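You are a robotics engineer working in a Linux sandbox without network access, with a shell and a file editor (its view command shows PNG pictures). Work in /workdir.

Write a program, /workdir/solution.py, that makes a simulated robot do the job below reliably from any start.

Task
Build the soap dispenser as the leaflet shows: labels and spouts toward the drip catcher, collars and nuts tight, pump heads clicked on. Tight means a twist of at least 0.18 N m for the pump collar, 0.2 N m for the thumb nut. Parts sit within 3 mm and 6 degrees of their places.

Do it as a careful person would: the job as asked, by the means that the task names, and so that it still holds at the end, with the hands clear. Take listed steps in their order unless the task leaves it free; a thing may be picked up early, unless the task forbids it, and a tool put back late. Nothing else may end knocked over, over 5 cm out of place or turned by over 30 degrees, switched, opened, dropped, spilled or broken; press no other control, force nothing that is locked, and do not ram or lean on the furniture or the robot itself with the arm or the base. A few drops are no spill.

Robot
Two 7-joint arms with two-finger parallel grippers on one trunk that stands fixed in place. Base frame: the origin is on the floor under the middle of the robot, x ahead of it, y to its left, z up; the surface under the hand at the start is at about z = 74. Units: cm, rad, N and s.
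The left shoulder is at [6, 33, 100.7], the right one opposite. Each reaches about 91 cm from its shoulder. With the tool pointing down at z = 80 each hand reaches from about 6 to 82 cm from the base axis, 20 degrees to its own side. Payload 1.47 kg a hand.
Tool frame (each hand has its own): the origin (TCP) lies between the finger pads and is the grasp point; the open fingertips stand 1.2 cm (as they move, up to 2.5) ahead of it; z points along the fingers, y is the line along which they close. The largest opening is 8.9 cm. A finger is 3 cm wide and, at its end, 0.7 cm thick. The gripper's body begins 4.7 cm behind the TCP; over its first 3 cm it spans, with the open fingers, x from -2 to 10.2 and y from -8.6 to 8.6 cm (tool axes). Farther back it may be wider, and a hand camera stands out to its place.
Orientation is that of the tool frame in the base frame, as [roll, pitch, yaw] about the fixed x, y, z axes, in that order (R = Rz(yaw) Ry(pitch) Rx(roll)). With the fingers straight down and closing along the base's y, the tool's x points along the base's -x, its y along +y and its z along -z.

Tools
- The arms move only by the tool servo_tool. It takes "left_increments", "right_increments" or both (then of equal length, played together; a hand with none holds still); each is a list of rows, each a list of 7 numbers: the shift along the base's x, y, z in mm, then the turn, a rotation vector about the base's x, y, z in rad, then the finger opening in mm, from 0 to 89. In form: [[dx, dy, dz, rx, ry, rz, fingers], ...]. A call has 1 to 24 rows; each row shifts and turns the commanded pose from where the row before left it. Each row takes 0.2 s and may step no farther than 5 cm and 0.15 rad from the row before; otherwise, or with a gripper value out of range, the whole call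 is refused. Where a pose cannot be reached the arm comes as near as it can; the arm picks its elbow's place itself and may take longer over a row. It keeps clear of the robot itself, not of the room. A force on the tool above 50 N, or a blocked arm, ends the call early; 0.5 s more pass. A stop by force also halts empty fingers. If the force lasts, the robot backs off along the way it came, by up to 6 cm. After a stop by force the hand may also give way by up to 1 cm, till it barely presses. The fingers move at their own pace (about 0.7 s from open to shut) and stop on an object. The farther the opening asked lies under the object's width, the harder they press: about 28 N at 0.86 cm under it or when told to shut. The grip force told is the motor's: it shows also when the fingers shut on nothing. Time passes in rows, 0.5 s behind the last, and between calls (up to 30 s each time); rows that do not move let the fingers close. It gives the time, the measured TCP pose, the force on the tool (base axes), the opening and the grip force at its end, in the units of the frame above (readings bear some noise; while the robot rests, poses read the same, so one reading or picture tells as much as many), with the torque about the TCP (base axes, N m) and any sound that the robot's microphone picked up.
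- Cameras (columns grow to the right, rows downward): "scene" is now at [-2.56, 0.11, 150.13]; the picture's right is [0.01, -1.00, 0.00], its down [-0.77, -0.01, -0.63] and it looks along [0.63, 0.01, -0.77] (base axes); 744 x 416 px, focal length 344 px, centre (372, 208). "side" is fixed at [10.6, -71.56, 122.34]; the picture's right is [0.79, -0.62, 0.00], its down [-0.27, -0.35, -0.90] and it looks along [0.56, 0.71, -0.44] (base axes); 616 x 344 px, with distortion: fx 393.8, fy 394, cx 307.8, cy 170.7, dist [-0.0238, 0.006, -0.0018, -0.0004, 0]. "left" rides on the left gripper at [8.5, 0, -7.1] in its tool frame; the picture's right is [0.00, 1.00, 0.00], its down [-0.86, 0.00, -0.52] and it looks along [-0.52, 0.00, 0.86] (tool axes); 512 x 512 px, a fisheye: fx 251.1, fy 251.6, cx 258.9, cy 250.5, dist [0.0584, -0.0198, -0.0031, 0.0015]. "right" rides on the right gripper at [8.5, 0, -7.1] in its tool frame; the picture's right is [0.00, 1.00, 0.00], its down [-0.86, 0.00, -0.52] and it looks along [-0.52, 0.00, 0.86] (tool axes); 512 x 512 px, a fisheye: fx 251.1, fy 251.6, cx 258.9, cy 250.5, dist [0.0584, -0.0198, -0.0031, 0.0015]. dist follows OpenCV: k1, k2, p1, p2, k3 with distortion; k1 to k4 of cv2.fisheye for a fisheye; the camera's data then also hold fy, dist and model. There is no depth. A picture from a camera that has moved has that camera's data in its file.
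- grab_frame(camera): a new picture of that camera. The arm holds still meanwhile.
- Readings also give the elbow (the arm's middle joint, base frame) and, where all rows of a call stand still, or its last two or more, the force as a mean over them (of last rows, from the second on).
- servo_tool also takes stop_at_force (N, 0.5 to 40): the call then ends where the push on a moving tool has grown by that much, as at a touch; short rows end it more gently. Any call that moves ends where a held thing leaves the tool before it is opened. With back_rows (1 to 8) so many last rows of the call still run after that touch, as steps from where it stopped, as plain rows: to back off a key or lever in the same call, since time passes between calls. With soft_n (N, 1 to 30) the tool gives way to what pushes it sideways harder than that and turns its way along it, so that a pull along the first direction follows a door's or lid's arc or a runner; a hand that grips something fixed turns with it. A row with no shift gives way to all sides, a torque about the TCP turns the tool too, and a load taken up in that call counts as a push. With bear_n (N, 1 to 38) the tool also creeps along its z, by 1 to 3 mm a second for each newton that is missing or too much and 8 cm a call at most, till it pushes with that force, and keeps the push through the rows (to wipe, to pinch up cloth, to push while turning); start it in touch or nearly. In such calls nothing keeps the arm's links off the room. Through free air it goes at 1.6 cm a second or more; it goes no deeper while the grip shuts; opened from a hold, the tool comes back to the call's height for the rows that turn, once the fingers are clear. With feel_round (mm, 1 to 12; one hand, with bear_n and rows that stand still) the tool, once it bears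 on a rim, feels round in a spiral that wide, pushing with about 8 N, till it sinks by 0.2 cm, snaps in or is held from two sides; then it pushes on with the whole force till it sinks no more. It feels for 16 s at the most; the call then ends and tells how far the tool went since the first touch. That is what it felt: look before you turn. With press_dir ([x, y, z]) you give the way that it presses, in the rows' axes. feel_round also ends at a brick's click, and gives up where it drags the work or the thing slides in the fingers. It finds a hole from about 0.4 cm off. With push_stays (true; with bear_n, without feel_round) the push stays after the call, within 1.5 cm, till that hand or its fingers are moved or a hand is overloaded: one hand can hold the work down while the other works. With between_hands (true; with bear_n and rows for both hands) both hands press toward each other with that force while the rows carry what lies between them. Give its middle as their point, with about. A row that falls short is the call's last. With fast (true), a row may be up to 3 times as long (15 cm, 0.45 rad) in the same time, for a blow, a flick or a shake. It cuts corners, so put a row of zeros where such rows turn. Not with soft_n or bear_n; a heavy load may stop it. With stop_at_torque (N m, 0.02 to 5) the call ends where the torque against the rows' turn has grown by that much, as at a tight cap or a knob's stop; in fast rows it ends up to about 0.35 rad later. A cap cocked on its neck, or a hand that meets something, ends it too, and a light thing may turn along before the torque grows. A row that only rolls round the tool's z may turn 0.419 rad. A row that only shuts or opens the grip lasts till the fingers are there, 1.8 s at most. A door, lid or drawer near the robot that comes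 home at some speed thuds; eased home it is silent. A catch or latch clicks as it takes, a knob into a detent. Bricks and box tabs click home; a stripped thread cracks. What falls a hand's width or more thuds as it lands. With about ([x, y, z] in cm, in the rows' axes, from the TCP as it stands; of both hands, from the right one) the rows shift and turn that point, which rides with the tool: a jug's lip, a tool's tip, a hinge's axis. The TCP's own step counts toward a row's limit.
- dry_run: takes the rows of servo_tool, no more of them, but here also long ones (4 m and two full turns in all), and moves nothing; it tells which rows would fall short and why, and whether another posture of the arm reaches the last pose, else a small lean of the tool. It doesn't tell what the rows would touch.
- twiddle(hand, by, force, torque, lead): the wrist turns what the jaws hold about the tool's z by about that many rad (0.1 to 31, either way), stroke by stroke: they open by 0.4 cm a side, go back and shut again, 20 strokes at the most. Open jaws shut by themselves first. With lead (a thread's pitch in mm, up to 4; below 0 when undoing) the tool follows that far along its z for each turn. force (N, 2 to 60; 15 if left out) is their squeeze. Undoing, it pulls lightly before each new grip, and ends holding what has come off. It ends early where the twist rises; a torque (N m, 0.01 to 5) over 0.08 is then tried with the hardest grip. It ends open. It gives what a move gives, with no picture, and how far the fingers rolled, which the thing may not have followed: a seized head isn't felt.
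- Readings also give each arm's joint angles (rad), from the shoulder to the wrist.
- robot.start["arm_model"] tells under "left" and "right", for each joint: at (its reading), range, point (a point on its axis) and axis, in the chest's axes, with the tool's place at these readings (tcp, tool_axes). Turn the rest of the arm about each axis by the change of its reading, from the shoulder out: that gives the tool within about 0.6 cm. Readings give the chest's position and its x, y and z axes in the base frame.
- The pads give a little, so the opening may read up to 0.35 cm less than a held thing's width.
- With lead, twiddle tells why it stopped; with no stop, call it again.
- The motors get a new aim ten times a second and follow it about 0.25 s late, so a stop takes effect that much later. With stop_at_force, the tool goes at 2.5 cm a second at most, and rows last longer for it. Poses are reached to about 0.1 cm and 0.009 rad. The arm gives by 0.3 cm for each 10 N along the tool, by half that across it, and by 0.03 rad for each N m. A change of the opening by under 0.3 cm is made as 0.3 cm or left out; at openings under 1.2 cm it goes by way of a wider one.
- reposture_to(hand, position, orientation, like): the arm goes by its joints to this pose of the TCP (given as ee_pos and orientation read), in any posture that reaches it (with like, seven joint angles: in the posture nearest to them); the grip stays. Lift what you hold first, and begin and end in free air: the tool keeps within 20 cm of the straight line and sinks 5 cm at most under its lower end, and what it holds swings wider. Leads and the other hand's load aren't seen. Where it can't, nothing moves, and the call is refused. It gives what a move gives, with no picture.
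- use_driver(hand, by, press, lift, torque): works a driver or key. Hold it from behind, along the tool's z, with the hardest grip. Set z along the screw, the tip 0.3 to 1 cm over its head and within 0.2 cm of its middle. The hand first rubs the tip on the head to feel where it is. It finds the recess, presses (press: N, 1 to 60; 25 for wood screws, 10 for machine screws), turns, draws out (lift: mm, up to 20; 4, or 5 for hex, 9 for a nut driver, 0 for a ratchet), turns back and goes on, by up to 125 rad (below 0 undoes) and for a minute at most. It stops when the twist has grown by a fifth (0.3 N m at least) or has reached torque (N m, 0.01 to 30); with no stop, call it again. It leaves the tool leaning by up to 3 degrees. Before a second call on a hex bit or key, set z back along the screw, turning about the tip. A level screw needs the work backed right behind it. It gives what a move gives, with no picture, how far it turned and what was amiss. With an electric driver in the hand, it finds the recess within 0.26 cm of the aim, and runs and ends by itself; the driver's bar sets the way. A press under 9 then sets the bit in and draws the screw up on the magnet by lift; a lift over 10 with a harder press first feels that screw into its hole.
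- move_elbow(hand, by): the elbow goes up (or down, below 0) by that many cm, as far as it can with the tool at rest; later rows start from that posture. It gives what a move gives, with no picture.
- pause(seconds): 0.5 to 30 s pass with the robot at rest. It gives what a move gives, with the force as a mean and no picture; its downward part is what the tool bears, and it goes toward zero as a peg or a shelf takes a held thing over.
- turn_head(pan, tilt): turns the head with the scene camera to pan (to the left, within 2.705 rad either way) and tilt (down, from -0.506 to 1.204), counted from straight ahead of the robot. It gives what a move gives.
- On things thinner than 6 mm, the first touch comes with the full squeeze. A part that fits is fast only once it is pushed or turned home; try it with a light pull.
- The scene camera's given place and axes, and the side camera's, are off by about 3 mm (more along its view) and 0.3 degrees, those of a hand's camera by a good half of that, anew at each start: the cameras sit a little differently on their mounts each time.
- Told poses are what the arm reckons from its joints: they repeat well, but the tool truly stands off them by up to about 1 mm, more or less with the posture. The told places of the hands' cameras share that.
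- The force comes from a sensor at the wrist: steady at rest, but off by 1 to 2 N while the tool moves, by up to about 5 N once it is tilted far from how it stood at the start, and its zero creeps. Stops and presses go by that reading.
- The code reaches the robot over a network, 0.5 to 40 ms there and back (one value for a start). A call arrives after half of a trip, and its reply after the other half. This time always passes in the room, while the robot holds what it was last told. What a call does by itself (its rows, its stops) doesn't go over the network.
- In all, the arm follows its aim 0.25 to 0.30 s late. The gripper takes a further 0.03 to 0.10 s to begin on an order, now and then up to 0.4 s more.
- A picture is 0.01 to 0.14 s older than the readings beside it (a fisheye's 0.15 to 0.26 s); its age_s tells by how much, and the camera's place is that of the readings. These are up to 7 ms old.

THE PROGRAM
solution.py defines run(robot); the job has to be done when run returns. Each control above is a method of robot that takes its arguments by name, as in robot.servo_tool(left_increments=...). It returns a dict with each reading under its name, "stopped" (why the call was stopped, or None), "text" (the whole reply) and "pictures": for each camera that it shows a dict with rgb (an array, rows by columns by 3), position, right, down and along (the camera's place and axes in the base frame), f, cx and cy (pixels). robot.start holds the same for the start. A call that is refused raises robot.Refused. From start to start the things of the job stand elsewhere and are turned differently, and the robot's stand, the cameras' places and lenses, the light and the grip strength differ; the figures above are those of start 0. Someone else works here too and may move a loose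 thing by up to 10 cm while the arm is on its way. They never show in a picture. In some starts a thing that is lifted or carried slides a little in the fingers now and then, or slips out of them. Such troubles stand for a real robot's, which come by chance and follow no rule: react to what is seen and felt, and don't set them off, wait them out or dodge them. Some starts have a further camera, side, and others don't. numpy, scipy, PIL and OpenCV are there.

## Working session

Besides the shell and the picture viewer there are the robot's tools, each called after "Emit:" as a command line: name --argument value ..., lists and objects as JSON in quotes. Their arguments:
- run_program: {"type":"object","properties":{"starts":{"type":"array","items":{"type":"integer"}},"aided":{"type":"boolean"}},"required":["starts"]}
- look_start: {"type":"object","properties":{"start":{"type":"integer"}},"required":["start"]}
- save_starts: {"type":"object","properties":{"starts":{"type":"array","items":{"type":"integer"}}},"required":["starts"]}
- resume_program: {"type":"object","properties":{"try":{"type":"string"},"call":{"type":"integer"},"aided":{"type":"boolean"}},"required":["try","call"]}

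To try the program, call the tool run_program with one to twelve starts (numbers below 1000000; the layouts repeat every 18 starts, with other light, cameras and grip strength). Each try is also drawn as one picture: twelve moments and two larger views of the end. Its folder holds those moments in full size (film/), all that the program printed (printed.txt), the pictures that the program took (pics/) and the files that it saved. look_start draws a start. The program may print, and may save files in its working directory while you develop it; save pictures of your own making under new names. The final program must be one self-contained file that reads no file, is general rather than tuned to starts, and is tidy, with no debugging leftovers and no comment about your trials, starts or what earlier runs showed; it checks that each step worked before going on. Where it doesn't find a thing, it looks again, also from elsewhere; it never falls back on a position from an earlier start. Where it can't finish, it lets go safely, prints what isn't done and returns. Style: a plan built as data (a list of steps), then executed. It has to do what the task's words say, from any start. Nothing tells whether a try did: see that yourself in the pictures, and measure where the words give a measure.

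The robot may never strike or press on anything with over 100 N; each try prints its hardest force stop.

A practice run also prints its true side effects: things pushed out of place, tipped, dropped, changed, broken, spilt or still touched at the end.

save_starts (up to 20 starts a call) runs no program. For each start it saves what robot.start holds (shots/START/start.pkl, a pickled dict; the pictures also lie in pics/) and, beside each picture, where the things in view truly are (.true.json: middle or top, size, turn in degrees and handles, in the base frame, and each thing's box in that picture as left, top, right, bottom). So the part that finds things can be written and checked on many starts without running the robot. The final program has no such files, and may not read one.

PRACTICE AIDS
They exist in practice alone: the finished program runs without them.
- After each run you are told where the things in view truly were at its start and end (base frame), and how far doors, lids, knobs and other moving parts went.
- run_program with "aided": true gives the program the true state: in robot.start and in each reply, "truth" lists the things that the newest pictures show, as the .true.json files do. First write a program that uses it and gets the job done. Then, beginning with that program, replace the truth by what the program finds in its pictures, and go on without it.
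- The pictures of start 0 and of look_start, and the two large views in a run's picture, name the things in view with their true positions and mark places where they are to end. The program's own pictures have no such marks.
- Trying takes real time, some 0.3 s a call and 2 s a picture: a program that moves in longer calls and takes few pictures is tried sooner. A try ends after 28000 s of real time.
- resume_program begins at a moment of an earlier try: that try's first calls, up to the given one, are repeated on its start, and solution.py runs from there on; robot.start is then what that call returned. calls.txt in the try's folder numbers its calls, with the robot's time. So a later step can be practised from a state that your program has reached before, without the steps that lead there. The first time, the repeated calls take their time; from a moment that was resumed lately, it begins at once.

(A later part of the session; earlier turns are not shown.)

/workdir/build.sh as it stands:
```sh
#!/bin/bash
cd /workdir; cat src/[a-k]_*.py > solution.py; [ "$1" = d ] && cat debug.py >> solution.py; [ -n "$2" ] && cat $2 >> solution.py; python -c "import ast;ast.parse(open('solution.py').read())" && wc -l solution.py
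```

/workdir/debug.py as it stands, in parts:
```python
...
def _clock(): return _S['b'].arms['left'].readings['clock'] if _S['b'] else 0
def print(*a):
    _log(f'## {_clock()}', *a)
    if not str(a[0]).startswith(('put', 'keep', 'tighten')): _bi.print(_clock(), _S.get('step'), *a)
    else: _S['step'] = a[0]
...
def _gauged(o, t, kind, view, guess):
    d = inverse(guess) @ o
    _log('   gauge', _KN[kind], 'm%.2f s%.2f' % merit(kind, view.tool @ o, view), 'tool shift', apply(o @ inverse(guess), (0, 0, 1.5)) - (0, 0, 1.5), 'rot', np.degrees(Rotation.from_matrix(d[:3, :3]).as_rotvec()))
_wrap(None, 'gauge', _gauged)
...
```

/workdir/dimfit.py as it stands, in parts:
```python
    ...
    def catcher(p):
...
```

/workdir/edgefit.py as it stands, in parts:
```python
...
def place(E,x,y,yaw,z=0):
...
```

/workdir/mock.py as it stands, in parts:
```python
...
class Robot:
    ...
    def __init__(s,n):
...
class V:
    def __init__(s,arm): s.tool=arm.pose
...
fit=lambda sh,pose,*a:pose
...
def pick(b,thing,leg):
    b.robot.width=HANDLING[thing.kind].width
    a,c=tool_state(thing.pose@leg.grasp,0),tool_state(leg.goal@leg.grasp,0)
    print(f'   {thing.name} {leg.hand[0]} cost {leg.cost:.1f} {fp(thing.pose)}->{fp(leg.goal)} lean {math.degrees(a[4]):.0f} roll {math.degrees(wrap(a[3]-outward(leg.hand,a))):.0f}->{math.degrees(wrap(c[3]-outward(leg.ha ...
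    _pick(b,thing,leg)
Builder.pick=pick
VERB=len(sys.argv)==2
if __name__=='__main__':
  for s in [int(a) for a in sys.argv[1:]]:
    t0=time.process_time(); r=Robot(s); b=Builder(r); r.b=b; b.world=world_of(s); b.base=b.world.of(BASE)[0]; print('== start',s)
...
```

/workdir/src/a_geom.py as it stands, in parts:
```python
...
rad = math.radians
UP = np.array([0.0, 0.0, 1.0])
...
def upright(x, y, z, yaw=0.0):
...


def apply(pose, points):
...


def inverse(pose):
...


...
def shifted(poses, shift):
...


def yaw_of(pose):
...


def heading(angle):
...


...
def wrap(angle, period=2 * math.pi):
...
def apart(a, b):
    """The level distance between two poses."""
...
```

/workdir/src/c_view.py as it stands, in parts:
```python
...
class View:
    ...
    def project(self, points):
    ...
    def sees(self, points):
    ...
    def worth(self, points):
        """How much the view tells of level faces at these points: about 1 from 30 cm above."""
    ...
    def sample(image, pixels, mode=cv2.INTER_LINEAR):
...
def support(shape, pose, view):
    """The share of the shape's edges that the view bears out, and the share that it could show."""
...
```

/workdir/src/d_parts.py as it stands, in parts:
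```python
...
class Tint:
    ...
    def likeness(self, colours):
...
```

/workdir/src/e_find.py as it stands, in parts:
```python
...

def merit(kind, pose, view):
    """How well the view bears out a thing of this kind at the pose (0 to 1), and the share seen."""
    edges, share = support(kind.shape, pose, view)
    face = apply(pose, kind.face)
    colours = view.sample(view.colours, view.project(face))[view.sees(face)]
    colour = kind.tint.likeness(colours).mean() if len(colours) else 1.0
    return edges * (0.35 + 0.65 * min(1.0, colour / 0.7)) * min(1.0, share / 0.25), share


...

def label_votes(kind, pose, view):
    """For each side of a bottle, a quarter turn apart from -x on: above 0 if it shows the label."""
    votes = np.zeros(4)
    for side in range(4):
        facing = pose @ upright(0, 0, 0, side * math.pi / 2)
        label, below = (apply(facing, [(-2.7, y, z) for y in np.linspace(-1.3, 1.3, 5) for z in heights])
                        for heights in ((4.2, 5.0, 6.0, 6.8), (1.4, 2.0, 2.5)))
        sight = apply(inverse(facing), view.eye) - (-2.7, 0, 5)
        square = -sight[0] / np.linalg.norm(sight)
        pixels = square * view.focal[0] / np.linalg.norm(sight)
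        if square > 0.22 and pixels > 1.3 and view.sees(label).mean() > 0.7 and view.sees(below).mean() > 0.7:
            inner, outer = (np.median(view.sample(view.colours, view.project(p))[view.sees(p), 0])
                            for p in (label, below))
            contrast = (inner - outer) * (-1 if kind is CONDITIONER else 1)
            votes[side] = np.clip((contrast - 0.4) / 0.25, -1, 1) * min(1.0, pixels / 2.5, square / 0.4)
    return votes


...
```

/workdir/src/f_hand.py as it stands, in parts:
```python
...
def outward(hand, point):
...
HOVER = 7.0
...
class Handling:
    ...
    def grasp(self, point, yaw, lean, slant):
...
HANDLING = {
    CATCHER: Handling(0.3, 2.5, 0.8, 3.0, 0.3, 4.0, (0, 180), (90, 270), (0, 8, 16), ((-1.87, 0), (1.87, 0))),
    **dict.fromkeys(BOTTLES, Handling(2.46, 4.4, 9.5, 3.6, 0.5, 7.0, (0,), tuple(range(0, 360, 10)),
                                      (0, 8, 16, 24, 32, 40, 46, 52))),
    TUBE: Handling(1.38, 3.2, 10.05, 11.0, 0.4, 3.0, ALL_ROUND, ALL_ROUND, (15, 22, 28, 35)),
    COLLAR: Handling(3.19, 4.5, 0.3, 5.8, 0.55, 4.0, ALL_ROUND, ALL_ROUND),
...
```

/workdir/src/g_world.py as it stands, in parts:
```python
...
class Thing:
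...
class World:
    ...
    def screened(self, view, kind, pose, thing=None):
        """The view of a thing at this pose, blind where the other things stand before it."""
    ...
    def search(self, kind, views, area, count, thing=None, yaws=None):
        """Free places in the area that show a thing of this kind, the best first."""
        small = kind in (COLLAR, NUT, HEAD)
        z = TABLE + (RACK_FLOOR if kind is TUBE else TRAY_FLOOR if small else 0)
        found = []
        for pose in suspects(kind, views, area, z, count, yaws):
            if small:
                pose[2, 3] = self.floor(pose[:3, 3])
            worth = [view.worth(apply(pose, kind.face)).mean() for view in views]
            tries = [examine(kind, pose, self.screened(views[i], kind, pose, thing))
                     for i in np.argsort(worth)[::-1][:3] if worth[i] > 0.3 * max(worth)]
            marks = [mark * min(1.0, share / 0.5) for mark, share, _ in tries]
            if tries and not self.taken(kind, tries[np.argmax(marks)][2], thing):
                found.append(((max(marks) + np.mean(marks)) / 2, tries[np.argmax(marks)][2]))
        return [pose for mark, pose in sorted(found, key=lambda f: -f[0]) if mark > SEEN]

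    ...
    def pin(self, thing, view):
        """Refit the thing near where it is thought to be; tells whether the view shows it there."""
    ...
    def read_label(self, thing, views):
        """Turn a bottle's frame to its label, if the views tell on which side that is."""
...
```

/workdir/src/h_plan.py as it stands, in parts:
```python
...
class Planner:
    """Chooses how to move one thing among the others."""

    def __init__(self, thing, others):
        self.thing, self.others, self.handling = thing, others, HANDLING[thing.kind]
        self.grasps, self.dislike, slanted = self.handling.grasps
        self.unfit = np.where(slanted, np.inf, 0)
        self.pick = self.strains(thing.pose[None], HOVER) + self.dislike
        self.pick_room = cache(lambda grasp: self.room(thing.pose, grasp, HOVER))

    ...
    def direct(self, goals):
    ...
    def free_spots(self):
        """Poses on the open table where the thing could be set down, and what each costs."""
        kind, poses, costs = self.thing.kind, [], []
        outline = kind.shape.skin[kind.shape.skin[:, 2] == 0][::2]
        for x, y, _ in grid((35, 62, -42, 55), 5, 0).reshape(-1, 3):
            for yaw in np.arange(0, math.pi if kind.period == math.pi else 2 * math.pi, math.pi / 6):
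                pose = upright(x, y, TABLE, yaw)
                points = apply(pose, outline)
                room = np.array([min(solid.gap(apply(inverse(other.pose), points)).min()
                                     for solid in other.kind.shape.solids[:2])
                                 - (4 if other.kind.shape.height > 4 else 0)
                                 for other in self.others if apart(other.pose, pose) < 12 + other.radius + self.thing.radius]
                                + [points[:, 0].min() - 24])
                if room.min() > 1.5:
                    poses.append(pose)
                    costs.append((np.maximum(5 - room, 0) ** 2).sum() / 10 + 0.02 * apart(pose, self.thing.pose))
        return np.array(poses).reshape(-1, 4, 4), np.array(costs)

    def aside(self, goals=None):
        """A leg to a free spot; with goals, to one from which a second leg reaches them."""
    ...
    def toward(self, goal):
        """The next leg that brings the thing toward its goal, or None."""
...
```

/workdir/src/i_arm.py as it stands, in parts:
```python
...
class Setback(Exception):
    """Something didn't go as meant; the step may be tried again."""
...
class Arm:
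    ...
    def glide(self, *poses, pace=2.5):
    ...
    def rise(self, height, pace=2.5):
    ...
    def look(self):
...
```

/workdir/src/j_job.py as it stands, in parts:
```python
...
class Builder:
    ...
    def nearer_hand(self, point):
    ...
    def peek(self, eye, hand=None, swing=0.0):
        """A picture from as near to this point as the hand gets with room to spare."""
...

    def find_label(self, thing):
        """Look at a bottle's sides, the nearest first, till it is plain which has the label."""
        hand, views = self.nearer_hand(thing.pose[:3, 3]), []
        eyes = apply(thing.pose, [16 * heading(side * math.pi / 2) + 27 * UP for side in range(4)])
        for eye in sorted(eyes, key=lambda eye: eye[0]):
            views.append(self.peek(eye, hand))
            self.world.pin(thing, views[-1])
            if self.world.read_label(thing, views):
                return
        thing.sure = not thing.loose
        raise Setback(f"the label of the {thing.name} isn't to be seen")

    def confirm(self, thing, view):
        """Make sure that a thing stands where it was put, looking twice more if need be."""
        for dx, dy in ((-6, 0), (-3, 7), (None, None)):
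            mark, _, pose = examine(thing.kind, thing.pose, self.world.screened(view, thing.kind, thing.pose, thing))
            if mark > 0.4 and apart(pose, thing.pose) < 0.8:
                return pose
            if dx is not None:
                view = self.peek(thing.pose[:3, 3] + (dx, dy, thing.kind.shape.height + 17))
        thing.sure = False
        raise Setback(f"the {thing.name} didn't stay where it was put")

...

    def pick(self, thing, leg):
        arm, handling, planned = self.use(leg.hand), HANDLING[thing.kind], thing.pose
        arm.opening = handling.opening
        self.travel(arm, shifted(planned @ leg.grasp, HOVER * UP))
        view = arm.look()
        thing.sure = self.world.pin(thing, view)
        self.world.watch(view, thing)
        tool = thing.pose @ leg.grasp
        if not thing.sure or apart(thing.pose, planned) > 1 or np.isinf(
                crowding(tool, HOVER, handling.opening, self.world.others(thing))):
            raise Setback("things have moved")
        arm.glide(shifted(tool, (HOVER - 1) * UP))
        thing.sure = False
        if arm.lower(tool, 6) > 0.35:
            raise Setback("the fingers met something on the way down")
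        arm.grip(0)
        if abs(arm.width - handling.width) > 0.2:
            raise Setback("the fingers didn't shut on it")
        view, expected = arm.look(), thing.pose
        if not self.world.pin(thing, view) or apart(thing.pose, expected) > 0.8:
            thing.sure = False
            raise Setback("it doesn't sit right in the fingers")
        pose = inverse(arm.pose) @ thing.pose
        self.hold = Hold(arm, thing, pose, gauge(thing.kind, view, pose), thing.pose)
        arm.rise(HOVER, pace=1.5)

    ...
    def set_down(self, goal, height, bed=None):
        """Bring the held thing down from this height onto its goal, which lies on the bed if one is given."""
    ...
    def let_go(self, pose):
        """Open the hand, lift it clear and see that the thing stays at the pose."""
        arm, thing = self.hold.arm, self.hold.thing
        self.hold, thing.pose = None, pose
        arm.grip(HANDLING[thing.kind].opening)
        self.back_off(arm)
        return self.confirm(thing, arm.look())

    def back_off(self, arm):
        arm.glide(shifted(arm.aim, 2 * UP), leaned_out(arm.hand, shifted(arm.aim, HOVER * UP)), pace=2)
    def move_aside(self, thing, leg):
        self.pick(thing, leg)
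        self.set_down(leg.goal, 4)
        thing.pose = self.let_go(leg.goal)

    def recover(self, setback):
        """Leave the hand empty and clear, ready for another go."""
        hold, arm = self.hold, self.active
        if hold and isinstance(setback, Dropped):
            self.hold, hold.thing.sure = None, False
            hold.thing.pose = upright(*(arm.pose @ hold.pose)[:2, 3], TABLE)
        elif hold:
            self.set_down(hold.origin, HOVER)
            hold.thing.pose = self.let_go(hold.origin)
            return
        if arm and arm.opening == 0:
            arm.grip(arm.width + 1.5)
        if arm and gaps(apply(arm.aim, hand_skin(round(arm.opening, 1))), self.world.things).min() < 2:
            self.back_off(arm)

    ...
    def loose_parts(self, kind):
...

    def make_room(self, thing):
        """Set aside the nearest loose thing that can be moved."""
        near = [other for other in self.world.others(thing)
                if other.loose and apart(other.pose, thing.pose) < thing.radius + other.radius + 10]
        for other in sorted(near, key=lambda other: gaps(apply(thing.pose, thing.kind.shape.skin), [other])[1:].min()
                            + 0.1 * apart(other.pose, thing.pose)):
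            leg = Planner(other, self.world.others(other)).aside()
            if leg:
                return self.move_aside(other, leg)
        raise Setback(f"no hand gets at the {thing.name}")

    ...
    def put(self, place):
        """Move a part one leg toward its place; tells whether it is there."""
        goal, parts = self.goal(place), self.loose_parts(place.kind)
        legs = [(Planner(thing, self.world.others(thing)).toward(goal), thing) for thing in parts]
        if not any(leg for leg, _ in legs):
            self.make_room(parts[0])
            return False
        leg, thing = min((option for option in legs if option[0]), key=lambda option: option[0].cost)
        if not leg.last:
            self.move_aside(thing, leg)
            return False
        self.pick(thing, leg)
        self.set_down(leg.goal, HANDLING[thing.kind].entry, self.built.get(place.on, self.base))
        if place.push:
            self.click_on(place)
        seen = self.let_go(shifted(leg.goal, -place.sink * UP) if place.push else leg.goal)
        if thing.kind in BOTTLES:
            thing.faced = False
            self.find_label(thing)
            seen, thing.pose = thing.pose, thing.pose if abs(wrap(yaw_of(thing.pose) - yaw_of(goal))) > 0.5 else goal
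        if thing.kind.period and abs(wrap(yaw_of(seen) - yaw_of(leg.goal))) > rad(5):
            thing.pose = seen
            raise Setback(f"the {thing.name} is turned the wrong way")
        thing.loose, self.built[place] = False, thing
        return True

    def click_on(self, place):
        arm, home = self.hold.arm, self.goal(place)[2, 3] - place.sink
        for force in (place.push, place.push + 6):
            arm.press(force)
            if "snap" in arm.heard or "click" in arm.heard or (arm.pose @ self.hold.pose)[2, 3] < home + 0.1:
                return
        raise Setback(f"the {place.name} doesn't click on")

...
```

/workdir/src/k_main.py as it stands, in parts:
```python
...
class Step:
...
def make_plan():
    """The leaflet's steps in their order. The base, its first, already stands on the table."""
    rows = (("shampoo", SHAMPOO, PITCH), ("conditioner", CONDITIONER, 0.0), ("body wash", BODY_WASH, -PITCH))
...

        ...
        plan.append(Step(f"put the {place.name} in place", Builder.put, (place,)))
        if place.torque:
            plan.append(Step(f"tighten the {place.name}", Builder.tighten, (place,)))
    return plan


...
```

```bash
cd /workdir && cat > ed.py <<'EOF'
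def sub(p,a,b):
    import glob
    p=glob.glob(f'/workdir/src/{p}_*.py')[0] if len(p)==1 else p
    s=open(p).read(); assert s.count(a)==1,(p,a[:60],s.count(a)); open(p,'w').write(s.replace(a,b))
def between(p,a,z,b):
    """replace from the start of a up to (not including) z"""
    import glob
    p=glob.glob(f'/workdir/src/{p}_*.py')[0] if len(p)==1 else p
    s=open(p).read(); assert s.count(a)==1,(p,a[:60],s.count(a)); i=s.index(a); j=s.index(z,i+1) if z else len(s)
    open(p,'w').write(s[:i]+b+s[j:])
EOF
python - <<'EOF'
from ed import *
between('e','def merit(kind','def label_votes','''def colouring(kind, pose, view):
    """How well the colour at the pose suits a thing of this kind, from 0.35 to 1."""
    face = apply(pose, kind.face)
    colours = view.sample(view.colours, view.project(face))[view.sees(face)]
    return 0.35 + 0.65 * min(1.0, kind.tint.likeness(colours).mean() / 0.7) if len(colours) else 1.0


def examine(kind, pose, view):
    """Fit a standing thing in one view; gives how well its edges show (0 to 1), the share seen and the pose."""
    pose = fit(kind.shape, pose, [view], kind.twists, (0.7, 0.7, 0.1)[:len(kind.twists)])
    edges, share = support(kind.shape, pose, view)
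    return edges * min(1.0, share / 0.25), share, pose


''')
sub('e',"(1.4, 2.0, 2.5)))","(2.2, 2.5, 2.8, 8.1)))")
sub('e',"label, below = (","label, plain = (")
sub('e',"view.sees(below).mean() > 0.7","view.sees(plain).mean() > 0.2")
sub('e',"for p in (label, below))","for p in (label, plain))")
sub('g','''            tries = [examine(kind, pose, self.screened(views[i], kind, pose, thing))
                     for i in np.argsort(worth)[::-1][:3] if worth[i] > 0.3 * max(worth)]
            marks = [mark * min(1.0, share / 0.5) for mark, share, _ in tries]
''','''            best = [self.screened(views[i], kind, pose, thing)
                    for i in np.argsort(worth)[::-1][:3] if worth[i] > 0.3 * max(worth)]
            tries = [examine(kind, pose, view) for view in best]
            marks = [mark * min(1.0, share / 0.5) * colouring(kind, fitted, view)
                     for view, (mark, share, fitted) in zip(best, tries)]
''')
between('j','    def find_label(self','    def confirm(self','''    def find_label(self, thing):
        """Look at a bottle from the front and from both sides till it is plain where its label is."""
        spot, views = thing.pose[:3, 3], []
        hand = self.nearer_hand(spot)
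        ways = [180, 95, -95] if thing.loose else [180 - math.degrees(outward(hand, spot)), 150, -150]
        for way, out in product(ways, (17,)):
            views.append(self.peek(spot + out * heading(outward(hand, spot) + rad(way)) + 26 * UP, hand))
            if not self.world.pin(thing, views[-1]) and len(views) == 1:
                break
            if self.world.read_label(thing, views):
                return
        thing.sure = False
        raise Setback(f"the label of the {thing.name} isn't to be seen")

''')
sub('j','''        ways = [180, 95, -95] if thing.loose else [180 - math.degrees(outward(hand, spot)), 150, -150]
        for way, out in product(ways, (17,)):
            views.append(self.peek(spot + out * heading(outward(hand, spot) + rad(way)) + 26 * UP, hand))
''','''        for way in np.radians((180, 95, -95, 135, -135, 65, -65)):
            views.append(self.peek(spot + 17 * heading(outward(hand, spot) + way) + 26 * UP, hand))
''')
sub('j','''    def pick(self, thing, leg):
        arm, handling''','''    def grasp(self, thing, leg):
        arm, handling''')
sub('j','''thing.pose)
        arm.rise(HOVER, pace=1.5)
''','''thing.pose)

    def pick(self, thing, leg):
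        self.grasp(thing, leg)
        self.hold.arm.rise(HOVER, pace=1.5)
''')
between('j','    def make_room(self','    def click_on(self','''    def make_room(self, thing, goal):
        """Set aside the nearest loose thing, if the loose things are what keeps the hands off this one."""
        others = self.world.others(thing)
        near = [other for other in others
                if other.loose and apart(other.pose, thing.pose) < thing.radius + other.radius + 10]
        if Planner(thing, [other for other in others if other not in near]).toward(goal):
            for other in sorted(near, key=lambda other: apart(other.pose, thing.pose)):
                leg = Planner(other, self.world.others(other), avoid=thing).aside()
                if leg:
                    return self.move_aside(other, leg)
        raise Setback(f"no hand gets at the {thing.name}")

    def keep_in_reach(self, place, earlier):
        """Set a part aside now if the earlier places, once filled, would shut it in."""
        thing, goal = self.loose_parts(place.kind)[0], self.goal(place)
        then = [other for other in self.world.others(thing) if other.kind not in {p.kind for p in earlier}]
        if Planner(thing, then + [Thing(p.name, p.kind, self.goal(p)) for p in earlier]).toward(goal):
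            return True
        leg = Planner(thing, self.world.others(thing)).aside()
        if leg:
            self.move_aside(thing, leg)
        else:
            self.make_room(thing, goal)
        return False

    def put(self, place):
        """Move a part one leg toward its place; tells whether it is there."""
        goal, parts = self.goal(place), self.loose_parts(place.kind)
        legs = [(leg, thing) for thing in parts if (leg := Planner(thing, self.world.others(thing)).toward(goal))]
        if not legs:
            self.make_room(parts[0], goal)
            return False
        leg, thing = min(legs, key=lambda option: option[0].cost)
        if not leg.last:
            self.move_aside(thing, leg)
            return False
        self.pick(thing, leg)
        self.set_down(leg.goal, HANDLING[thing.kind].entry, self.built.get(place.on, self.base))
        if place.push:
            self.click_on(place)
        self.let_go(shifted(leg.goal, -place.sink * UP) if place.push else leg.goal)
        if thing.kind in BOTTLES:
            thing.faced = False
            self.find_label(thing)
            if abs(wrap(yaw_of(thing.pose) - yaw_of(goal))) > rad(45):
                raise Setback(f"the label of the {thing.name} faces the wrong way")
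            thing.pose = goal
        thing.loose, self.built[place] = False, thing
        return True

    def aim_spout(self, place):
        """Turn a clicked-on head till its spout points at the drip catcher."""
        thing, goal = self.built[place], shifted(self.goal(place), -place.sink * UP)
        if abs(wrap(yaw_of(thing.pose) - yaw_of(goal))) < rad(3):
            return True
        leg = Planner(thing, self.world.others(thing)).direct(goal[None])
        if not leg:
            raise Setback(f"no hand gets at the {place.name}")
        self.grasp(thing, leg)
        self.hold.arm.glide(upright(*thing.pose[:3, 3], yaw_of(goal)) @ inverse(self.hold.pose), pace=0.5)
        self.let_go(goal)
        return False

''')
sub('j',"        return self.confirm(thing, arm.look())\n\n    def back_off","        thing.pose = self.confirm(thing, arm.look())\n\n    def back_off")
sub('j',"        thing.pose = self.let_go(leg.goal)\n","        self.let_go(leg.goal)\n")
sub('j',"hold.thing.pose = self.let_go(hold.origin)","self.let_go(hold.origin)")
sub('h','''    def __init__(self, thing, others):
        self.thing, self.others, self.handling = thing, others, HANDLING[thing.kind]
''','''    def __init__(self, thing, others, avoid=None):
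        self.thing, self.others, self.avoid, self.handling = thing, others, avoid, HANDLING[thing.kind]
''')
sub('h',"- (4 if other.kind.shape.height > 4 else 0)","- (9 if other is self.avoid else 4 if other.kind.shape.height > 4 else 0)")
sub('k','''        if place.torque:
''','''        if place.push:
            plan.append(Step(f"aim the spout of the {place.name}", Builder.aim_spout, (place,)))
        if place.torque:
''')
sub('debug.py',"'m%.2f s%.2f' % merit(kind, view.tool @ o, view)","'m%.2f s%.2f' % support(kind.shape, view.tool @ o, view)")
sub('debug.py',"startswith(('put', 'keep', 'tighten')): _bi.print(_clock(), _S.get('step'), *a)","startswith(('put', 'keep', 'tighten', 'aim')):\n        if a[0] != _S.get('last'): _bi.print(_clock(), _S.get('step'), a[0][:90])\n        _S['last'] = a[0]")
EOF
export OMP_NUM_THREADS=1; python mock.py 16 8 && ./build.sh d
```

```text
== start 16
   J7 -2.8857436280216286
   lock bar l cost 5.1 (78,22 y-5)->(60,33 y90) lean -0 roll -86->0 ASIDE
   rows 2028 calls 215 cpu 6
== start 8
   body wash l cost 3.7 (77,4 y170)->(40,-2 y120) lean 16 roll 2->-24 ASIDE
   rows 2096 calls 218 cpu 8
1675 solution.py
```

```bash
cd /workdir && python - <<'EOF'
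from ed import *
sub('j','''        self.let_go(shifted(leg.goal, -place.sink * UP) if place.push else leg.goal)
''','''        rest = shifted(leg.goal, -place.sink * UP) if place.push else leg.goal
        self.let_go(rest)
''')
sub('j','''            thing.pose = goal
        thing.loose, self.built[place] = False, thing
''','''        thing.pose = upright(*rest[:3, 3], yaw_of(thing.pose))
        thing.loose, self.built[place] = False, thing
''')
EOF
./build.sh d
```

```text
1676 solution.py
```

Emit:
run_program --starts '[0,2,4]' --aided true

```text
start 0: the program ran to its end; ended at 643 s after 239 calls; force stops 6, the hardest at 64 N; side effects: none; picture: runs/015_start0/film.png
truly, at the start (base frame, cm): shampoo bottle middle [80.2, 10.4, 79.5], turned 24.0 degrees; pump tube middle [76.1, -29.1, 81.3], turned 56.0 degrees; conditioner bottle middle [71.3, 22.7, 79.5], turned 49.0 degrees; pump tube middle [73.0, -33.7, 81.3], turned 56.0 degrees; body wash bottle middle [47.8, -1.3, 79.5], turned 4.0 degrees; pump tube middle [69.9, -38.2, 81.3], turned 56.0 degrees; lock bar middle [59.1, 32.4, 74.4], turned -90.0 degrees; drip catcher middle [43.5, 22.2, 74.8], turned -63.0 degrees; pump collar middle [58.3, -21.5, 75.2], turned 92.0 degrees; pump head middle [49.3, -21.9, 75.4], turned -88.0 degrees; pump collar middle [58.6, -27.9, 75.2], turned 92.0 degrees; pump head middle [49.6, -28.3, 75.4], turned -88.0 degrees; pump collar middle [58.8, -34.3, 75.2], turned 92.0 degrees; pump head middle [49.8, -34.7, 75.4], turned -88.0 degrees; thumb nut middle [58.0, -40.0, 75.1], turned 92.0 degrees; thumb nut middle [50.0, -40.4, 75.1], turned 92.0 degrees
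truly, at the end (base frame, cm): shampoo bottle middle [48.2, -20.5, 80.7], turned -78.0 degrees; pump tube middle [49.7, -27.3, 83.4], turned 75.0 degrees; conditioner bottle middle [49.7, -27.3, 80.7], turned -78.0 degrees; pump tube middle [51.2, -34.2, 83.4], turned 95.0 degrees; body wash bottle middle [51.2, -34.2, 80.7], turned -78.0 degrees; pump tube middle [48.2, -20.5, 83.4], turned 100.0 degrees; lock bar middle [59.1, 32.4, 74.4], turned -90.0 degrees; drip catcher middle [43.6, -28.6, 76.0], turned -78.0 degrees; pump collar middle [54.1, -44.9, 75.2], turned 104.0 degrees; pump head middle [45.5, -47.0, 75.4], turned -77.0 degrees; pump collar middle [49.7, -27.3, 86.5], turned 57.0 degrees; pump head middle [47.0, -53.2, 75.4], turned -77.0 degrees; pump collar middle [48.2, -20.5, 85.9], turned 79.0 degrees; pump head middle [48.3, -59.4, 75.4], turned -78.0 degrees; thumb nut middle [57.4, -63.3, 75.1], turned 103.0 degrees; thumb nut middle [49.4, -65.1, 75.1], turned 101.0 degrees
376.5 put the shampoo collar in place   again: the fingers didn't shut on it
565.0 put the conditioner collar in place   again: the fingers met something on the way down
618.3 put the conditioner collar in place   again: stopped in row 3 (right hand): it sank and bears again, or is held from two sides
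623.9 put the conditioner collar in place   again: stopped in row 24 (right hand): the force on the tool passed its limit at 50 N (t
626.5 put the conditioner collar in place   again: stopped in row 8 (right hand): the force on the tool passed its limit at 63 N (th
628.4 put the conditioner collar in place   again: stopped in row 7 (right hand): the force on the tool passed its limit at 59 N (th
630.1 put the conditioner collar in place   again: stopped in row 7 (right hand): the force on the tool passed its limit at 64 N (th
631.9 put the conditioner collar in place Stopped: stopped in row 7 (right hand): the force on the tool passed its limit at 64 N (th
633.7 put the conditioner collar in place   while clearing: stopped in row 7 (right hand): the force on the tool passed its limit at
642.8 put the conditioner collar in place Not done: put the conditioner collar in place; tighten the conditioner collar; put the bod
cpu 39

start 2: the program ran to its end; ended at 111 s after 42 calls; force stops 0; side effects: none; picture: runs/015_start2/film.png
truly, at the start (base frame, cm): shampoo bottle middle [77.8, 27.5, 79.5], turned -18.0 degrees; pump tube middle [71.5, -21.3, 81.3], turned 76.0 degrees; conditioner bottle middle [75.0, 3.8, 79.5], turned 68.0 degrees; pump tube middle [70.2, -26.6, 81.3], turned 76.0 degrees; body wash bottle middle [41.7, 25.5, 79.5], turned -58.0 degrees; pump tube middle [68.9, -32.0, 81.3], turned 76.0 degrees; lock bar middle [58.2, 30.2, 74.4], turned -59.0 degrees; drip catcher middle [43.8, 3.5, 74.8], turned -79.0 degrees; pump collar middle [57.3, -23.4, 75.2], turned 79.0 degrees; pump head middle [48.5, -21.6, 75.4], turned -101.0 degrees; pump collar middle [56.1, -29.6, 75.2], turned 79.0 degrees; pump head middle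 [47.3, -27.9, 75.4], turned -101.0 degrees; pump collar middle [54.9, -35.9, 75.2], turned 79.0 degrees; pump head middle [46.0, -34.2, 75.4], turned -101.0 degrees; thumb nut middle [52.8, -41.3, 75.1], turned 79.0 degrees; thumb nut middle [45.0, -39.8, 75.1], turned 79.0 degrees
truly, at the end (base frame, cm): shampoo bottle middle [77.8, 27.5, 79.5], turned -18.0 degrees; pump tube middle [71.5, -21.3, 81.3], turned 76.0 degrees; conditioner bottle middle [75.0, 3.8, 79.5], turned 68.0 degrees; pump tube middle [70.2, -26.6, 81.3], turned 76.0 degrees; body wash bottle middle [41.7, 25.5, 79.5], turned -58.0 degrees; pump tube middle [68.9, -32.0, 81.3], turned 76.0 degrees; lock bar middle [58.2, 30.2, 74.4], turned -59.0 degrees; drip catcher middle [43.8, 3.5, 74.8], turned -79.0 degrees; pump collar middle [57.3, -23.4, 75.2], turned 79.0 degrees; pump head middle [48.5, -21.6, 75.4], turned -101.0 degrees; pump collar middle [56.1, -29.6, 75.2], turned 79.0 degrees; pump head middle [47.3, -27.9, 75.4], turned -101.0 degrees; pump collar middle [54.9, -35.9, 75.2], turned 79.0 degrees; pump head middle [46.0, -34.2, 75.4], turned -101.0 degrees; thumb nut middle [52.8, -41.3, 75.1], turned 79.0 degrees; thumb nut middle [45.0, -39.8, 75.1], turned 79.0 degrees
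102.5 keep the body wash bottle in reach   again: the arm fell short
107.5 keep the body wash bottle in reach Stopped: the arm fell short
111.5 keep the body wash bottle in reach Not done: keep the body wash bottle in reach; put the drip catcher in place; put the shamp
cpu 29

start 4: the program ran to its end; ended at 448 s after 206 calls; force stops 0; side effects: none; picture: runs/015_start4/film.png
truly, at the start (base frame, cm): shampoo bottle middle [89.5, 16.1, 79.5], turned 51.0 degrees; pump tube middle [74.4, -32.5, 81.3], turned 84.0 degrees; conditioner bottle middle [29.8, 17.1, 79.5], turned 78.0 degrees; pump tube middle [73.8, -37.9, 81.3], turned 84.0 degrees; body wash bottle middle [75.1, -15.7, 79.5], turned 21.0 degrees; pump tube middle [73.2, -43.4, 81.3], turned 84.0 degrees; lock bar middle [50.5, 40.8, 74.4], turned 59.0 degrees; drip catcher middle [36.9, 1.9, 74.8], turned 107.0 degrees; pump collar middle [61.0, -33.1, 75.2], turned 74.0 degrees; pump head middle [52.3, -30.7, 75.4], turned -106.0 degrees; pump collar middle [59.3, -39.3, 75.2], turned 74.0 degrees; pump head middle [50.6, -36.9, 75.4], turned -106.0 degrees; pump collar middle [57.5, -45.5, 75.2], turned 74.0 degrees; pump head middle [48.9, -43.1, 75.4], turned -106.0 degrees; thumb nut middle [55.1, -50.7, 75.1], turned 74.0 degrees; thumb nut middle [47.4, -48.5, 75.1], turned 74.0 degrees
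truly, at the end (base frame, cm): shampoo bottle middle [65.0, 2.0, 80.7], turned -90.0 degrees; pump tube middle [74.4, -32.5, 81.3], turned 84.0 degrees; conditioner bottle middle [29.6, 16.8, 79.5], turned 80.0 degrees; pump tube middle [73.8, -37.9, 81.3], turned 84.0 degrees; body wash bottle middle [75.1, -15.7, 79.5], turned 21.0 degrees; pump tube middle [73.2, -43.4, 81.3], turned 84.0 degrees; lock bar middle [50.5, 40.8, 74.4], turned 59.0 degrees; drip catcher middle [59.0, -5.1, 76.0], turned 90.0 degrees; pump collar middle [61.0, -33.1, 75.2], turned 74.0 degrees; pump head middle [52.3, -30.7, 75.4], turned -106.0 degrees; pump collar middle [59.3, -39.3, 75.2], turned 74.0 degrees; pump head middle [50.6, -36.9, 75.4], turned -106.0 degrees; pump collar middle [57.5, -45.5, 75.2], turned 74.0 degrees; pump head middle [48.9, -43.1, 75.4], turned -106.0 degrees; thumb nut middle [55.1, -50.7, 75.1], turned 74.0 degrees; thumb nut middle [47.4, -48.5, 75.1], turned 74.0 degrees
230.4 put the conditioner bottle in place   again: the arm fell short
425.3 put the conditioner bottle in place Stopped: the arm fell short
447.6 put the conditioner bottle in place Not done: put the conditioner bottle in place; put the body wash bottle in place; put the 
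cpu 35
```

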